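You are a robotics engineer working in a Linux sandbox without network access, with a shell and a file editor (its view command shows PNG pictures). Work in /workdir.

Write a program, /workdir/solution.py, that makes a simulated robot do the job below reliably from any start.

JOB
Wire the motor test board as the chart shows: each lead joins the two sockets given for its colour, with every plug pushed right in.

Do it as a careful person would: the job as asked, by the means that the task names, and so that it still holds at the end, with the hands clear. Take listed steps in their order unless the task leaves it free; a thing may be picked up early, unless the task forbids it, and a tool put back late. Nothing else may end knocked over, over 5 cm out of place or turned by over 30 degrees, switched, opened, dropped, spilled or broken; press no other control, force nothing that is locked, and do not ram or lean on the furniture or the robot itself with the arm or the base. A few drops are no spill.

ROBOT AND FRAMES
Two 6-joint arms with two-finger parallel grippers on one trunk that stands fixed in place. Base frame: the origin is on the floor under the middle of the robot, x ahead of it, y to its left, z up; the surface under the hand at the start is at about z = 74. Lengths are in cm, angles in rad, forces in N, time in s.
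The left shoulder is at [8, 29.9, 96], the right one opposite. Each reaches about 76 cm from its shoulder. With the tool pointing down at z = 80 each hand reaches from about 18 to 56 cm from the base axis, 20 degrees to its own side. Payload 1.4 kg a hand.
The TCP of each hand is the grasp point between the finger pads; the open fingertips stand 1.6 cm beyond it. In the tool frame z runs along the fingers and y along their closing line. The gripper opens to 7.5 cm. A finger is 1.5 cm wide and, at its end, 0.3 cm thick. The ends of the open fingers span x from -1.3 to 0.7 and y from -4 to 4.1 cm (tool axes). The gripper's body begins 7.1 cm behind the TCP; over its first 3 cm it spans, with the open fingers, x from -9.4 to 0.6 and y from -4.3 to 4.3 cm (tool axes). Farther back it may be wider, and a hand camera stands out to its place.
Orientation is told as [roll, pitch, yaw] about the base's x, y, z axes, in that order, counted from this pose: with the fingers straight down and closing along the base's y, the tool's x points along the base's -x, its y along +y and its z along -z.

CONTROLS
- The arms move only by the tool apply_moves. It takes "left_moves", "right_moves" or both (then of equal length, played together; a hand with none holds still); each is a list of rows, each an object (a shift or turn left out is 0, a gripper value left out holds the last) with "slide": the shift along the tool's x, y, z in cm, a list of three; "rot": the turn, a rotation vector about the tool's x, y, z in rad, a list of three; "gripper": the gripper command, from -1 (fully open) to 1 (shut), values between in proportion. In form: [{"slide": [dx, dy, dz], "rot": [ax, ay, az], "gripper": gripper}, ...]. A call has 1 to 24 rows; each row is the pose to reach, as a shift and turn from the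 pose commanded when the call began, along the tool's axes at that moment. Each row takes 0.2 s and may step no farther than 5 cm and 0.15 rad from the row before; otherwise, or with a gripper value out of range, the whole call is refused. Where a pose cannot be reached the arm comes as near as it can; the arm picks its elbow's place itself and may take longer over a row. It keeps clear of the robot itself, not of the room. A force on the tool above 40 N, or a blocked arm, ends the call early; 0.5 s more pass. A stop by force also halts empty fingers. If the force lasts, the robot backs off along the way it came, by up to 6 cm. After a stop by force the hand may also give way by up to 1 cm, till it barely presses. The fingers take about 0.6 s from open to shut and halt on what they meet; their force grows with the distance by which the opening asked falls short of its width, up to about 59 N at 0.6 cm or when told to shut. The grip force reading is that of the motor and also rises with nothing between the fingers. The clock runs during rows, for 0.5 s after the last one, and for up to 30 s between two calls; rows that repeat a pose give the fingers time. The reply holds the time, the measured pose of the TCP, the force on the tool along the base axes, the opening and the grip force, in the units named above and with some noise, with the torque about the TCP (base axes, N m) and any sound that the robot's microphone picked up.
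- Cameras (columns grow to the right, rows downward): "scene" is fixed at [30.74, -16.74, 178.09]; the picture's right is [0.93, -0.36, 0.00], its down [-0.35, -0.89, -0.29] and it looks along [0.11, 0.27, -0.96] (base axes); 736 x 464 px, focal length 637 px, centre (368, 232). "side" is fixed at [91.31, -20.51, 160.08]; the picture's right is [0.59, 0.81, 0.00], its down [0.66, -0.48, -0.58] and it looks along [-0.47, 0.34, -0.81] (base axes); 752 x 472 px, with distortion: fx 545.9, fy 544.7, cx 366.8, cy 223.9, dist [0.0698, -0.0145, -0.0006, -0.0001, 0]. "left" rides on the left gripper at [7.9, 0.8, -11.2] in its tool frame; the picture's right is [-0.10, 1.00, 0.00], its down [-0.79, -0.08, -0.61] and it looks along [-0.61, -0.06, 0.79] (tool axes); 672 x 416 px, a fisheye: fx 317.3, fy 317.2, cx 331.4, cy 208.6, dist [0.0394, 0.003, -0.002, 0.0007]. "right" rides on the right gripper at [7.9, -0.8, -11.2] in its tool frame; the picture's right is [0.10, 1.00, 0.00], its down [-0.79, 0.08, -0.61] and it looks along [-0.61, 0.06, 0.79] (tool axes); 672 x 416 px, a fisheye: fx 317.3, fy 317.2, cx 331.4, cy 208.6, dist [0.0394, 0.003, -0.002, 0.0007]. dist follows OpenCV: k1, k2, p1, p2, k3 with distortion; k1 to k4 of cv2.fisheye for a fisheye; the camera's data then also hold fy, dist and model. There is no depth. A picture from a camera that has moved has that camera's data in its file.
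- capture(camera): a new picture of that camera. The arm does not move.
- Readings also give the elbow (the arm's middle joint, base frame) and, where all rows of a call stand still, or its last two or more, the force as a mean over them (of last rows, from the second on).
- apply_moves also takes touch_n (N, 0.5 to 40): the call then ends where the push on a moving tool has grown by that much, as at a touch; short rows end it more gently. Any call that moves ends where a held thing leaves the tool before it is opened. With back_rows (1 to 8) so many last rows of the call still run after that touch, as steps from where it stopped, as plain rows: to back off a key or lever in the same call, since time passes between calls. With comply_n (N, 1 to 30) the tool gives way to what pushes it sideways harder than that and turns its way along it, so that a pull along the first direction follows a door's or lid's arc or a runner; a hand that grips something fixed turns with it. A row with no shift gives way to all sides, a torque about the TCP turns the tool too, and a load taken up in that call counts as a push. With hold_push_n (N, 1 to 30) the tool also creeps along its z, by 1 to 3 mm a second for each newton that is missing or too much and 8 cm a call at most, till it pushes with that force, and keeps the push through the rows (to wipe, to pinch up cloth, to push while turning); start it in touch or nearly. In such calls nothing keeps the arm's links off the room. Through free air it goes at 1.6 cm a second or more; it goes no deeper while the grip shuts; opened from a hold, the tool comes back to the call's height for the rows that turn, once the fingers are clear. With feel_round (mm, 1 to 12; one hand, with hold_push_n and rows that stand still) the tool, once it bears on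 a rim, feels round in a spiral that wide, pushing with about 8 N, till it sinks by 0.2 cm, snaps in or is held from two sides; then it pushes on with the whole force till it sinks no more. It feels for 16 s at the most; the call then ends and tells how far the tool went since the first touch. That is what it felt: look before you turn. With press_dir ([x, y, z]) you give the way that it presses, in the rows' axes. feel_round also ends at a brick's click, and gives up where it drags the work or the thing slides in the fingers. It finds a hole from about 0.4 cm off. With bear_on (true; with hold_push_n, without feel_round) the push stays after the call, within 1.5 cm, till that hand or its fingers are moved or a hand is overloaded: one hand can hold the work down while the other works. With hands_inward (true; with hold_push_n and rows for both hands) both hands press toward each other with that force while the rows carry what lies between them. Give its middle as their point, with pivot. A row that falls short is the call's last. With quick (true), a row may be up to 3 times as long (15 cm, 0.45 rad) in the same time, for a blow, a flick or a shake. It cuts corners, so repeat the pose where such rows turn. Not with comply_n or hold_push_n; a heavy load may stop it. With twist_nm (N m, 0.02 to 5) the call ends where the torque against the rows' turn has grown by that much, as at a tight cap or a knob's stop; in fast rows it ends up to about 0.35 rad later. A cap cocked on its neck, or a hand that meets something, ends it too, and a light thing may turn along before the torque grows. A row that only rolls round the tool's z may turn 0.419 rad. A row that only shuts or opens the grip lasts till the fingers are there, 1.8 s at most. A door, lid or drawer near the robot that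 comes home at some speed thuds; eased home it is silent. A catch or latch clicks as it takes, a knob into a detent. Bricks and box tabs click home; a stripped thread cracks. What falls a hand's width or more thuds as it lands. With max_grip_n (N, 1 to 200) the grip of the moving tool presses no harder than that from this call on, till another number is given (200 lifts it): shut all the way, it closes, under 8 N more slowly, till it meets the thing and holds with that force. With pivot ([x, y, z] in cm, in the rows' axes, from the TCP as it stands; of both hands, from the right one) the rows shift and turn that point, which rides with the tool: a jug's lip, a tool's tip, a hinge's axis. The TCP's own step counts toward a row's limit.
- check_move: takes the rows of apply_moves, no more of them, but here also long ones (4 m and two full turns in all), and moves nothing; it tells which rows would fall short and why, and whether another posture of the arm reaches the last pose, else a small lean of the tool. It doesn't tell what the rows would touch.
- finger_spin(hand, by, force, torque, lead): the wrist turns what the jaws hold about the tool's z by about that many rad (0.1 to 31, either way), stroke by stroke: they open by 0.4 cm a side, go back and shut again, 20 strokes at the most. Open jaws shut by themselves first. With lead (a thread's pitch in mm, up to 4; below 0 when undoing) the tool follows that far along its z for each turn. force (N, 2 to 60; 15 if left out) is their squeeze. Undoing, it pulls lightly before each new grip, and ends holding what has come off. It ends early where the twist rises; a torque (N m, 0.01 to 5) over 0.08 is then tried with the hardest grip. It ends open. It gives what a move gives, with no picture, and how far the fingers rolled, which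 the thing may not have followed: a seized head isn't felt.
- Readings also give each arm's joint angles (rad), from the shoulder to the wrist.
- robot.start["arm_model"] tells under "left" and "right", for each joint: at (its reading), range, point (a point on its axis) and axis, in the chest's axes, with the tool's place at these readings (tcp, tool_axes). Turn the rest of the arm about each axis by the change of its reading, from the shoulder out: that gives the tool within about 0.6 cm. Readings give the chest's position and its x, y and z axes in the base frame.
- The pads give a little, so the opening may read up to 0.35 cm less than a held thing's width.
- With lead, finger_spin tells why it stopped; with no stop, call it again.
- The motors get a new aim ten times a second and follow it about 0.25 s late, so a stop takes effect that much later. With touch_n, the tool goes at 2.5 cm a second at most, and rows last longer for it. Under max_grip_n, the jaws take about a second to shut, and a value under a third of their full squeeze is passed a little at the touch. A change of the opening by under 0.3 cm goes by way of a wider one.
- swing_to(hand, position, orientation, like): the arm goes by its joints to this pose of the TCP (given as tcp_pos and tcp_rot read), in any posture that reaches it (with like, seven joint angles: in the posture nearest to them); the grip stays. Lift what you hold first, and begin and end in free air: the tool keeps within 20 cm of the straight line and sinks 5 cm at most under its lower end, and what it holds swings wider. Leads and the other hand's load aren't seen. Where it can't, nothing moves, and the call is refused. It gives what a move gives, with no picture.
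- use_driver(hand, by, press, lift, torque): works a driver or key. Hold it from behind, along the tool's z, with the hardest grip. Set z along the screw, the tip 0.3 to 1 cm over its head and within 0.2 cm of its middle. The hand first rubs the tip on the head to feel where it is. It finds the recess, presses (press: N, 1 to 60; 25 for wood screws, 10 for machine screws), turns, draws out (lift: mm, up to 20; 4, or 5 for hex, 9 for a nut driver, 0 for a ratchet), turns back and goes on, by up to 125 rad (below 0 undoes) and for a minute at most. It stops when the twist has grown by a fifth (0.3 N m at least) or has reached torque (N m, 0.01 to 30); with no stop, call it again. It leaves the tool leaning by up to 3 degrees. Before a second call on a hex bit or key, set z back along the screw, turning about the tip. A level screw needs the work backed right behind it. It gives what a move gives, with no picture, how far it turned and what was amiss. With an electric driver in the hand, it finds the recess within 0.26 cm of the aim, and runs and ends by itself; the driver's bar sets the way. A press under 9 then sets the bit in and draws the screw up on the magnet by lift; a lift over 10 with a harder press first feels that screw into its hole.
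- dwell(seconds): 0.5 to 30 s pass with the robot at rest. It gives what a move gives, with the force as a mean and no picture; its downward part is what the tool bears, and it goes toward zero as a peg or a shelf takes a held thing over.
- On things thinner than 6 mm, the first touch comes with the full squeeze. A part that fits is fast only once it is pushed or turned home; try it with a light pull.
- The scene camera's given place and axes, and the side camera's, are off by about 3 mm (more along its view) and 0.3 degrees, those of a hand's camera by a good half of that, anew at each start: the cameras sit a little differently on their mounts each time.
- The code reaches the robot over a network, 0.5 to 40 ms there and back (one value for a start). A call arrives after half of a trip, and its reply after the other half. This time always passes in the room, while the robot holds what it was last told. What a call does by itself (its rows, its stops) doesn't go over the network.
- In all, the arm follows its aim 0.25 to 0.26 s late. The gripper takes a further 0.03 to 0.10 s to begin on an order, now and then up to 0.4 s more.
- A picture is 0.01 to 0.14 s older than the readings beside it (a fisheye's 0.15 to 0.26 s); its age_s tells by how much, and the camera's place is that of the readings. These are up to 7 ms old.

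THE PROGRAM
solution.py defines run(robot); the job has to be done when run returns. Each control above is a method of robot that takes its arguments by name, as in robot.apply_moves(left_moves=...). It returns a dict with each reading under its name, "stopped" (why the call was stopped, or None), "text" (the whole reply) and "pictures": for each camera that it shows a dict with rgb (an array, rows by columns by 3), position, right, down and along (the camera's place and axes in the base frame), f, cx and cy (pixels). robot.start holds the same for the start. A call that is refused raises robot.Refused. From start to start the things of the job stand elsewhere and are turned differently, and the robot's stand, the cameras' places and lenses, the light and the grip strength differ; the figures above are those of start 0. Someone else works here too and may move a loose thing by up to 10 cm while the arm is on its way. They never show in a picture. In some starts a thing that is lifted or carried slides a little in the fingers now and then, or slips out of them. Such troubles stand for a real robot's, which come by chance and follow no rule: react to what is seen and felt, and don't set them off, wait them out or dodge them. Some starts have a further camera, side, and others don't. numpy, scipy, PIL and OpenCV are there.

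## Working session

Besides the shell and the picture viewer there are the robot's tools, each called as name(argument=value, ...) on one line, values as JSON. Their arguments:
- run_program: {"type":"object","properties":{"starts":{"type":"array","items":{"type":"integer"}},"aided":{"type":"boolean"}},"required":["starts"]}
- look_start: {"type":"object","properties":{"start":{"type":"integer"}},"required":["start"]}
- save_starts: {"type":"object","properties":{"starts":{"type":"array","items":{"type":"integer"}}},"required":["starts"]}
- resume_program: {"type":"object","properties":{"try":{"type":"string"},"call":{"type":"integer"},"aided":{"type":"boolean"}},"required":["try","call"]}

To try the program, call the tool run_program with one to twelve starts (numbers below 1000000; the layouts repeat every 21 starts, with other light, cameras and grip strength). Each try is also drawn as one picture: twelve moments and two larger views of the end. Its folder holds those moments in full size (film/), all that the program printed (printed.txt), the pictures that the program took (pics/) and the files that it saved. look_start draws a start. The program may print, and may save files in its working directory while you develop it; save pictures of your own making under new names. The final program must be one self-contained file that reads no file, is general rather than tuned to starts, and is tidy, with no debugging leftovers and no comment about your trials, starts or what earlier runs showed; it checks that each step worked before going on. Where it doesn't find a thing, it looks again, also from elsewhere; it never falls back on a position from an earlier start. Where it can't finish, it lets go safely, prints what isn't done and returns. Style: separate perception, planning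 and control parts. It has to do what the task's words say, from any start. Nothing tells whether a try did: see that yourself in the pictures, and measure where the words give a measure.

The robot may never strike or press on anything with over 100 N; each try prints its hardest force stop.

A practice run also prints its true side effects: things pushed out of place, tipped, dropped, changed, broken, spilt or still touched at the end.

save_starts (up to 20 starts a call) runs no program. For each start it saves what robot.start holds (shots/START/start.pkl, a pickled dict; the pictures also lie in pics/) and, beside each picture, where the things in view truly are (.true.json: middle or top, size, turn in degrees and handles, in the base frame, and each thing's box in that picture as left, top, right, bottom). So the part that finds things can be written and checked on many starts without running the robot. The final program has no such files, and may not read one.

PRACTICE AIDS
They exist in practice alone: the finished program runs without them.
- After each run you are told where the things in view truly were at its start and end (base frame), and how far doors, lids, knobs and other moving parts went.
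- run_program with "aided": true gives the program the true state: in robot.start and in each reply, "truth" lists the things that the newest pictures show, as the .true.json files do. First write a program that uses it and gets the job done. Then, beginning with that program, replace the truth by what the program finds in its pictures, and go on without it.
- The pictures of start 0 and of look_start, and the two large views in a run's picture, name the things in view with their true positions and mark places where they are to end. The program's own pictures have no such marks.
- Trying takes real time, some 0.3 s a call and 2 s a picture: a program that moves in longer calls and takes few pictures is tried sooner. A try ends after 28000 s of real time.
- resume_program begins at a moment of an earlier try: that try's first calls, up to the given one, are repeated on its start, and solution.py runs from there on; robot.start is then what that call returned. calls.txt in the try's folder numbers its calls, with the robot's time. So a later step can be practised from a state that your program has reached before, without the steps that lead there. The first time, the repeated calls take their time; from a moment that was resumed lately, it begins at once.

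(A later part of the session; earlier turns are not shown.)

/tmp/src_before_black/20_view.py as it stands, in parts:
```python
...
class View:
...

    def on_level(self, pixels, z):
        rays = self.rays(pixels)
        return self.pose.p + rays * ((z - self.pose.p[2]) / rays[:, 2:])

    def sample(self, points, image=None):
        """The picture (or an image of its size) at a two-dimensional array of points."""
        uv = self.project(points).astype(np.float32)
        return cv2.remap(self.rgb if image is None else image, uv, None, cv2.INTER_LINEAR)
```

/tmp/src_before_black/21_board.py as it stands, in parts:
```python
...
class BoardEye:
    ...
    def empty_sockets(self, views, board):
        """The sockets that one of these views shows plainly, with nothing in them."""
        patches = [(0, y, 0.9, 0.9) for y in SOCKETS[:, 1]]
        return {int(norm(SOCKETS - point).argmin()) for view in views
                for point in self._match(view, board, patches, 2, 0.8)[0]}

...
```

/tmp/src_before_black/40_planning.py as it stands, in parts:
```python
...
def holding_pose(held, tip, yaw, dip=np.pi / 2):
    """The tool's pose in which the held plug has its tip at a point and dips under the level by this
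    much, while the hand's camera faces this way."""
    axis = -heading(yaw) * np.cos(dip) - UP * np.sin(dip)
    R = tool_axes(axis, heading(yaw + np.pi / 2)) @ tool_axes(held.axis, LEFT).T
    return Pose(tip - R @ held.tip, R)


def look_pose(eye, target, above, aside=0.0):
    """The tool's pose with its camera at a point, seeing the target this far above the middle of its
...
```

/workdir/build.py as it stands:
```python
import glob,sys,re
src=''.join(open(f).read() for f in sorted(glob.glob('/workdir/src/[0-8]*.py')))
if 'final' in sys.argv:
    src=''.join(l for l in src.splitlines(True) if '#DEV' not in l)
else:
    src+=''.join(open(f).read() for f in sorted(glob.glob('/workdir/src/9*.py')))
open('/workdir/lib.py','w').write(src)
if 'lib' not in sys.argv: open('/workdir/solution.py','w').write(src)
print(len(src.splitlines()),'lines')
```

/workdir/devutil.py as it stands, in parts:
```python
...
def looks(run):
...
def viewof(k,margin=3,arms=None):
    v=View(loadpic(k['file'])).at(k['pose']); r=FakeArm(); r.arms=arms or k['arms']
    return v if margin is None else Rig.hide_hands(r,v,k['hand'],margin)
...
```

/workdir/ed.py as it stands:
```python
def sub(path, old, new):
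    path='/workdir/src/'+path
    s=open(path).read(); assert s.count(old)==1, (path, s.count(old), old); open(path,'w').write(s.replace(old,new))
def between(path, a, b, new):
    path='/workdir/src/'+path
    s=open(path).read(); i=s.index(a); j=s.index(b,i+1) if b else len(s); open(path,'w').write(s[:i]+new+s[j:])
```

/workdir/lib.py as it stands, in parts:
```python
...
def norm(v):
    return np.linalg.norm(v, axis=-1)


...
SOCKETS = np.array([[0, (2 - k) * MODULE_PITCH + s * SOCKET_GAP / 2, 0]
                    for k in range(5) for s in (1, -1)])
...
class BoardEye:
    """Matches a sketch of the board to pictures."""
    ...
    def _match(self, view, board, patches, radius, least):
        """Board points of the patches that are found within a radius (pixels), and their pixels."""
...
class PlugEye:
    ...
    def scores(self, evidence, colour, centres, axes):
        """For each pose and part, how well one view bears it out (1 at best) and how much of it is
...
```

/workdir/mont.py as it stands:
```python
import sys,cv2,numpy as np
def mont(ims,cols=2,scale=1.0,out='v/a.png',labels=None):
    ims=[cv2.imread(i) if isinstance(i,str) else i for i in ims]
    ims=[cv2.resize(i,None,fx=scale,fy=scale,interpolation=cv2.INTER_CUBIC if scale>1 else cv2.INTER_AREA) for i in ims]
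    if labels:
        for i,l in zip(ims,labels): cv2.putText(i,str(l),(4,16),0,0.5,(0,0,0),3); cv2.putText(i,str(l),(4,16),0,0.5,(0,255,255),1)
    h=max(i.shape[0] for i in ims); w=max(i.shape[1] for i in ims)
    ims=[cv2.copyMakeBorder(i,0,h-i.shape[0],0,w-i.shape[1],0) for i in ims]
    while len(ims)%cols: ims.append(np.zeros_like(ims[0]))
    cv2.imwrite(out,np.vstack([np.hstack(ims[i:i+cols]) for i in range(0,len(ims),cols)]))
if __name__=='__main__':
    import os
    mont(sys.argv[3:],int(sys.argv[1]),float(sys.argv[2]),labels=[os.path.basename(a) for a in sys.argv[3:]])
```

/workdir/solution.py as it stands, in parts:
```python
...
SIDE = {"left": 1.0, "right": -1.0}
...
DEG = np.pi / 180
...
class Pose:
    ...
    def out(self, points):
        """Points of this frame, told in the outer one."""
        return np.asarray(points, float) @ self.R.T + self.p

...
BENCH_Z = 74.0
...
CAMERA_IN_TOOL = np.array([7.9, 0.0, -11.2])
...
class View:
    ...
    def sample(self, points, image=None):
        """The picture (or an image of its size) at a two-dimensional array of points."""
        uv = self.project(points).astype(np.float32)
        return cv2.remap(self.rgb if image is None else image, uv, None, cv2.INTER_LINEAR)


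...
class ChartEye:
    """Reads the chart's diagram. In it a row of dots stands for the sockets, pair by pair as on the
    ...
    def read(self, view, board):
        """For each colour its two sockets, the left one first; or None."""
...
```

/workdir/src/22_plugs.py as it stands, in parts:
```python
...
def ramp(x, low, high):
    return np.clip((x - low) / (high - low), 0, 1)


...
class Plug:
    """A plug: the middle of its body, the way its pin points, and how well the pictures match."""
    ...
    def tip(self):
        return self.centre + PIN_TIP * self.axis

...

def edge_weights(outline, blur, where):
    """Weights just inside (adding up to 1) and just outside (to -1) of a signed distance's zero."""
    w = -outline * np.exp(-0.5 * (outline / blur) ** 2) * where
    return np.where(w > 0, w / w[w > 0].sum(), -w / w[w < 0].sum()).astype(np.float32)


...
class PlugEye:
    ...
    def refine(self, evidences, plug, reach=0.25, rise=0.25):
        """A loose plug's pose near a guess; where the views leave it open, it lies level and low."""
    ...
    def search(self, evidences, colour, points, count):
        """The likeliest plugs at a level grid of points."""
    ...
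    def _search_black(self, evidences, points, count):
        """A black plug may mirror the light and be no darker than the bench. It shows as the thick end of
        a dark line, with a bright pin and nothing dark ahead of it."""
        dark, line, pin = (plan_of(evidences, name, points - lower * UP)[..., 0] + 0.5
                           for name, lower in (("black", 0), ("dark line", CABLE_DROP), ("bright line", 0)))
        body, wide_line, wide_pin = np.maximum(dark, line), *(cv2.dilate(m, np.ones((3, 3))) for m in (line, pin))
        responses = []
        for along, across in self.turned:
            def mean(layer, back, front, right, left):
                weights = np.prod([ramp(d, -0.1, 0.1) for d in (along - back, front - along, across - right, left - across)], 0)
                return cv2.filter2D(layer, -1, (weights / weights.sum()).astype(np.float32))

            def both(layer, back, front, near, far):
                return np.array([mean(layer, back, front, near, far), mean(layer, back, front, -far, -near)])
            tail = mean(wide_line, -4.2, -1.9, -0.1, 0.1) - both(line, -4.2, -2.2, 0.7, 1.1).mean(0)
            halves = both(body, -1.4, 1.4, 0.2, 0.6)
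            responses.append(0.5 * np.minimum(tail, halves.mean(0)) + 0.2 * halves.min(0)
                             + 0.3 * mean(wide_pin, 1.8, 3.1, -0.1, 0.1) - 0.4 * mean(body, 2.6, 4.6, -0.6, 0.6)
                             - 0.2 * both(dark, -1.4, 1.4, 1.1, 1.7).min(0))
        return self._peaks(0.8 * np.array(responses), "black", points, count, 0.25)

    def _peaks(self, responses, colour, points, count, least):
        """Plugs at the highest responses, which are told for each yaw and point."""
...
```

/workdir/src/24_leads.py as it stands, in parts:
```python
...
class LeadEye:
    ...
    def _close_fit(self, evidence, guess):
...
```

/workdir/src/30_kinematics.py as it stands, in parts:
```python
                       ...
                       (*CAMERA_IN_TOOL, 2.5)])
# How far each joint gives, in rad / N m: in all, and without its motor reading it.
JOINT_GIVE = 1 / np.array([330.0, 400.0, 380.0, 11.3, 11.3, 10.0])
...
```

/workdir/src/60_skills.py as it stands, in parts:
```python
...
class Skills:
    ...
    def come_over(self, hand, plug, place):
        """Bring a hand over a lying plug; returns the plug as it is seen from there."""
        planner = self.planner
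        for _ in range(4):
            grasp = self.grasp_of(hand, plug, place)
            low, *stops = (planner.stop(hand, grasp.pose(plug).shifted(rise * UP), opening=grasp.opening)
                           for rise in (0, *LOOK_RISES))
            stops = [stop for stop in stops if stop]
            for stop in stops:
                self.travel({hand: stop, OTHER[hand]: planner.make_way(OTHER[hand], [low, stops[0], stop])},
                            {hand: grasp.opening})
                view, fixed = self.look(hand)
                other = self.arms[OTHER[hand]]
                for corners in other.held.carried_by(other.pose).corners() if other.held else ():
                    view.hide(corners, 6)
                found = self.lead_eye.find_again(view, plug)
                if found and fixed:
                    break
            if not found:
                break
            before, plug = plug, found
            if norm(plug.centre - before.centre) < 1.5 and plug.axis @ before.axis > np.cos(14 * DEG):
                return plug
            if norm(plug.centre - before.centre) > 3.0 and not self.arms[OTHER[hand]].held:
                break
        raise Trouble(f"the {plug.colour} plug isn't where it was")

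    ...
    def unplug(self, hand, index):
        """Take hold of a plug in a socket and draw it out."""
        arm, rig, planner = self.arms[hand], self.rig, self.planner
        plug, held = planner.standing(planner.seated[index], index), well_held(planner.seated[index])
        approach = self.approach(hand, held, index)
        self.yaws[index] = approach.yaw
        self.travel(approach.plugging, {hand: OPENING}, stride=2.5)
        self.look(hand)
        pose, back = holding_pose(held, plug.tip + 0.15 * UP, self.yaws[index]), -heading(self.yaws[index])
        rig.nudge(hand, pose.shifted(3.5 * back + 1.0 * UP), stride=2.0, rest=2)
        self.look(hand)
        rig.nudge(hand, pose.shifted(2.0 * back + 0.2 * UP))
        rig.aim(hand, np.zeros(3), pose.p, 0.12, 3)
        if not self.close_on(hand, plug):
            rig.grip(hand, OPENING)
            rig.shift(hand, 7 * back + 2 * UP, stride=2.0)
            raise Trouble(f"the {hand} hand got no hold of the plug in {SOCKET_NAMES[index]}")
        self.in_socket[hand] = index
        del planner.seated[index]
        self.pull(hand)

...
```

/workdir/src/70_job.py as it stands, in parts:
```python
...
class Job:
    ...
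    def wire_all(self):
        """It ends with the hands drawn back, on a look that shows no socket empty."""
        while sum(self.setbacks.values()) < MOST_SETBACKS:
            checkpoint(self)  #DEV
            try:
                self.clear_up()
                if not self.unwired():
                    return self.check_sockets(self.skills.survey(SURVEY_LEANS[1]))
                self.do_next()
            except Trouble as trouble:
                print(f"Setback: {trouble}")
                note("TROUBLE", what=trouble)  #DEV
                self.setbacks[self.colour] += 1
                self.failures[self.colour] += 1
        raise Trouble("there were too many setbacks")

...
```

```bash
cd /workdir; cat > /tmp/c6.py <<'EOF'
import sys; sys.path.insert(0,'/workdir')
from devutil import *
import lib
eye=BoardEye(); F=[];E=[]; orig=lib.peak_of; last=[]
def spy(scores,least):
    r=orig(scores,0); last.append(scores.max() if r is not None else 0); return r
lib.peak_of=spy
for d in sorted(glob.glob('/workdir/runs/02[4-9]*'))[int(sys.argv[1])::2]:
    run=os.path.basename(d); L,K=looks(run)
    for n,k in K.items():
        if not k['fixed'] or k['pose'].p[2]<100 or any(a.held for a in k['arms'].values()): continue
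        v=viewof(k); last.clear()
        pts,_=eye._match(v,k['board'],[(0,y,.9,.9) for y in SOCKETS[:,1]],2,0)
        for p,s in zip(pts,[s for s in last if s>0]):
            i=int(norm(SOCKETS-p).argmin()); (F if i in k['seated'] else E).append((s,run,n,i))
print('filled',len(F),sorted(F)[-5:]); print('empty',len(E),np.percentile([e[0] for e in E],(1,5,25,50)))
EOF
(python3 /tmp/c6.py 0 & python3 /tmp/c6.py 1; wait); python3 build.py final lib; awk 'length>120{print FILENAME":"FNR": "length}' src/[0-8]*.py | while read l; do f=${l%%:*}; n=$(echo $l | cut -d: -f2); sed -n ${n}p $f | grep -v '#DEV'; done; python3 -c "import pyflakes" ; python3 build.py lib
```

```text
filled 911 [(np.float32(0.73019606), '024_start75', 143, 1), (np.float32(0.73061424), '028_start80', 379, 0), (np.float32(0.74054945), '026_start73', 330, 0), (np.float32(0.74247587), '027_start86', 380, 0), (np.float32(0.750909), '024_start75', 457, 0)]
empty 1391 [0.424 0.572 0.917 0.944]
filled 1143 [(np.float32(0.7451607), '027_start90', 431, 0), (np.float32(0.7480644), '027_start90', 419, 0), (np.float32(0.74830395), '028_start84', 315, 0), (np.float32(0.7485154), '026_start83', 458, 0), (np.float32(0.7555257), '027_start90', 416, 0)]
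empty 1398 [0.42  0.561 0.903 0.939]
2127 lines
            found.append(max((self.refine(evidences, Plug(colour, peak.centre, way)) for way in (peak.axis, -peak.axis)),
                weights = np.prod([ramp(d, -0.1, 0.1) for d in (along - back, front - along, across - right, left - across)], 0)
        foreign, seen = self.view.sample(origins[:, None] + self.INSIDE @ axes.transpose(0, 2, 1), self.foreign).mean(1).T
            fits = [self._close_fit(evidence, guess) for guess in self.plug_eye.search([evidence], plug.colour, points, 4)]
HAND_BALLS = np.array([(1.7, 0, 2.2, 1.3), (-0.3, 0, 0.3, 2), (-1.5, 0, -2.8, 3), (-1.8, 2, -7.5, 3.4), (-1.8, -2, -7.5, 3.4),
        poses = (look_pose(self.board.out((-back, SIDE[hand] * aside, height)), self.board.out(ChartEye.MIDDLE), 19 * DEG)
            pose = holding_pose(held, np.r_[place.tip[:2], BENCH_Z + height], self.yaw - SIDE[hand] * swing * DEG, dip * DEG)
2227 linesTraceback (most recent call last):
  File "<string>", line 1, in <module>
    import pyflakes
ModuleNotFoundError: No module named 'pyflakes'
```

```bash
cd /workdir; cat > /tmp/e5.py <<'EOF'
import sys; sys.path.insert(0,'/workdir')
from ed import *
sub('21_board.py','patches, 2, 0.8)','patches, 2, 0.86)')
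sub('22_plugs.py','''            found.append(max((self.refine(evidences, Plug(colour, peak.centre, way)) for way in (peak.axis, -peak.axis)),
                             key=lambda plug: plug.score))
''','''            fits = [self.refine(evidences, Plug(colour, peak.centre, way)) for way in (peak.axis, -peak.axis)]
            found.append(max(fits, key=lambda plug: plug.score))
''')
between('22_plugs.py','        responses = []\n        for along','        return self._peaks(0.8','''        responses = []
        for grid in self.turned:
            tail = box_mean(wide_line, grid, -4.2, -1.9, 0.1) - flank_means(line, grid, -4.2, -2.2, 0.7, 1.1).mean(0)
            halves = flank_means(body, grid, -1.4, 1.4, 0.2, 0.6)
            responses.append(0.4 * np.minimum(tail, halves.mean(0)) + 0.16 * halves.min(0)
                             + 0.24 * box_mean(wide_pin, grid, 1.8, 3.1, 0.1)
                             - 0.32 * box_mean(body, grid, 2.6, 4.6, 0.6)
                             - 0.16 * flank_means(dark, grid, -1.4, 1.4, 1.1, 1.7).min(0))
''')
sub('22_plugs.py','self._peaks(0.8 * np.array(responses)','self._peaks(np.array(responses)')
sub('22_plugs.py','''def edge_weights(outline''','''def box_mean(plan, grid, back, front, half_width, aside=0.0):
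    """For each point of a plan, the mean over a box near it, told along and across a turned grid."""
    along, across = grid
    insides = (along - back, front - along, half_width + across - aside, half_width - across + aside)
    weights = ramp(np.array(insides), -0.1, 0.1).prod(0)
    return cv2.filter2D(plan, -1, (weights / weights.sum()).astype(np.float32))


def flank_means(plan, grid, back, front, near, far):
    """The same for a box to the left and one to the right."""
    return np.array([box_mean(plan, grid, back, front, (far - near) / 2, side * (far + near) / 2) for side in (1, -1)])


def edge_weights(outline''')
sub('23_outline.py','''        foreign, seen = self.view.sample(origins[:, None] + self.INSIDE @ axes.transpose(0, 2, 1), self.foreign).mean(1).T
''','''        points = origins[:, None] + self.INSIDE @ axes.transpose(0, 2, 1)
        foreign, seen = self.view.sample(points, self.foreign).mean(1).T
''')
sub('24_leads.py','''            fits = [self._close_fit(evidence, guess) for guess in self.plug_eye.search([evidence], plug.colour, points, 4)]
''','''            guesses = self.plug_eye.search([evidence], plug.colour, points, 4)
            fits = [self._close_fit(evidence, guess) for guess in guesses]
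''')
between('30_kinematics.py','HAND_BALLS =','# How far each joint','''HAND_BALLS = np.array([(1.7, 0, 2.2, 1.3), (-0.3, 0, 0.3, 2), (-1.5, 0, -2.8, 3), (-1.8, 2, -7.5, 3.4),
                       (-1.8, -2, -7.5, 3.4), (-6.8, 2, -7.5, 3.4), (-6.8, -2, -7.5, 3.4), (-4.4, 0, -13, 4),
                       (3, 0, -12, 2), (*CAMERA_IN_TOOL, 2.5)])
''')
sub('40_planning.py','''        poses = (look_pose(self.board.out((-back, SIDE[hand] * aside, height)), self.board.out(ChartEye.MIDDLE), 19 * DEG)
                 for back in (10, 14, 18))
''','''        eyes = self.board.out([(-back, SIDE[hand] * aside, height) for back in (10, 14, 18)])
        poses = (look_pose(eye, self.board.out(ChartEye.MIDDLE), 19 * DEG) for eye in eyes)
''')
sub('40_planning.py','''            pose = holding_pose(held, np.r_[place.tip[:2], BENCH_Z + height], self.yaw - SIDE[hand] * swing * DEG, dip * DEG)
''','''            yaw = self.yaw - SIDE[hand] * swing * DEG
            pose = holding_pose(held, np.r_[place.tip[:2], BENCH_Z + height], yaw, dip * DEG)
''')
sub('60_skills.py','''            stops = [stop for stop in stops if stop]
''','''            stops, found = [stop for stop in stops if stop], None
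''')
sub('70_job.py','''            except Trouble as trouble:
                print(f"Setback: {trouble}")


def run''','''            except Exception as trouble:
                print(f"Setback: {trouble}")


def run''')
sub('70_job.py','''    except Trouble as trouble:
        print(f"Giving up''','''    except Exception as trouble:  # whatever it is, the hands have to let go safely
        if not isinstance(trouble, Trouble): traceback.print_exc(file=__import__("sys").stdout)  #DEV
        print(f"Giving up''')
EOF
python3 /tmp/e5.py; python3 build.py lib; (python3 /tmp/b1.py 0 & python3 /tmp/b1.py 1; wait); python3 /tmp/b2.py; python3 build.py final; cat > unused.py <<'EOF'
import ast,re,collections
src=open('/workdir/solution.py').read(); t=ast.parse(src)
names=collections.Counter(re.findall(r'[A-Za-z_]\w*',src))
for n in ast.walk(t):
    if isinstance(n,(ast.FunctionDef,ast.ClassDef)) and names[n.name]<2 and not n.name.startswith('__'): print('unused def',n.name)
    if isinstance(n,ast.Name) and isinstance(n.ctx,ast.Store) and names[n.id]<2: print('unused',n.id,n.lineno)
    if isinstance(n,ast.Attribute) and isinstance(n.ctx,ast.Store) and names[n.attr]<2: print('unused attr',n.attr)
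    if isinstance(n,ast.FunctionDef):
        loads={m.id for m in ast.walk(n) if isinstance(m,ast.Name) and isinstance(m.ctx,ast.Load)}
        for v in {m.id for m in ast.walk(n) if isinstance(m,ast.Name) and isinstance(m.ctx,ast.Store)}|{a.arg for a in n.args.args}:
            if v not in loads and v not in('_','self'): print('unused local',n.name,v)
import builtins
defined={m.id for m in ast.walk(t) if isinstance(m,ast.Name) and isinstance(m.ctx,ast.Store)}|{n.name for n in ast.walk(t) if isinstance(n,(ast.FunctionDef,ast.ClassDef,ast.ExceptHandler))}|{a.arg for a in ast.walk(t) if isinstance(a,ast.arg)}|{a.asname or a.name for a in ast.walk(t) if isinstance(a,ast.alias)}|set(dir(builtins))
print('undefined',{m.id for m in ast.walk(t) if isinstance(m,ast.Name)}-defined)
print('long',[i+1 for i,l in enumerate(src.splitlines()) if len(l)>120]); print(re.findall(r'.*(?:\.dev\b|DEV|open\().*',src))
EOF
python3 unused.py
```

```text
2239 lines
73 ok 68 true [0.   0.33 0.58 0.63 0.65 0.67 0.7 ] false [0.29 0.3  0.39 0.43 0.48 0.52 0.55]
40 022_start55 202 False [0.58 0.  ] 0.32 None
41 022_start55 208 False [0.54 0.29] 0.31 None
42 022_start55 234 False [0.58 0.  ] 0.33 None
43 022_start55 240 False [0.52 0.3 ] 0.3 None
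44 022_start55 276 False [0.62 0.4 ] 0.3 None
2138 lines
unused def on_level
unused local unplug arm
undefined set()
long []
[]
```

```bash
cd /workdir; cat > /tmp/e6.py <<'EOF'
import sys; sys.path.insert(0,'/workdir')
from ed import *
between('20_view.py','    def on_level(','    def sample(','')
sub('60_skills.py','''        arm, rig, planner = self.arms[hand], self.rig, self.planner
        plug, held = planner.standing''','''        rig, planner = self.rig, self.planner
        plug, held = planner.standing''')
EOF
python3 /tmp/e6.py; python3 build.py final; python3 unused.py; cp solution.py /workdir/old/final_v1.py
```

```text
2134 lines
undefined set()
long []
[]
```

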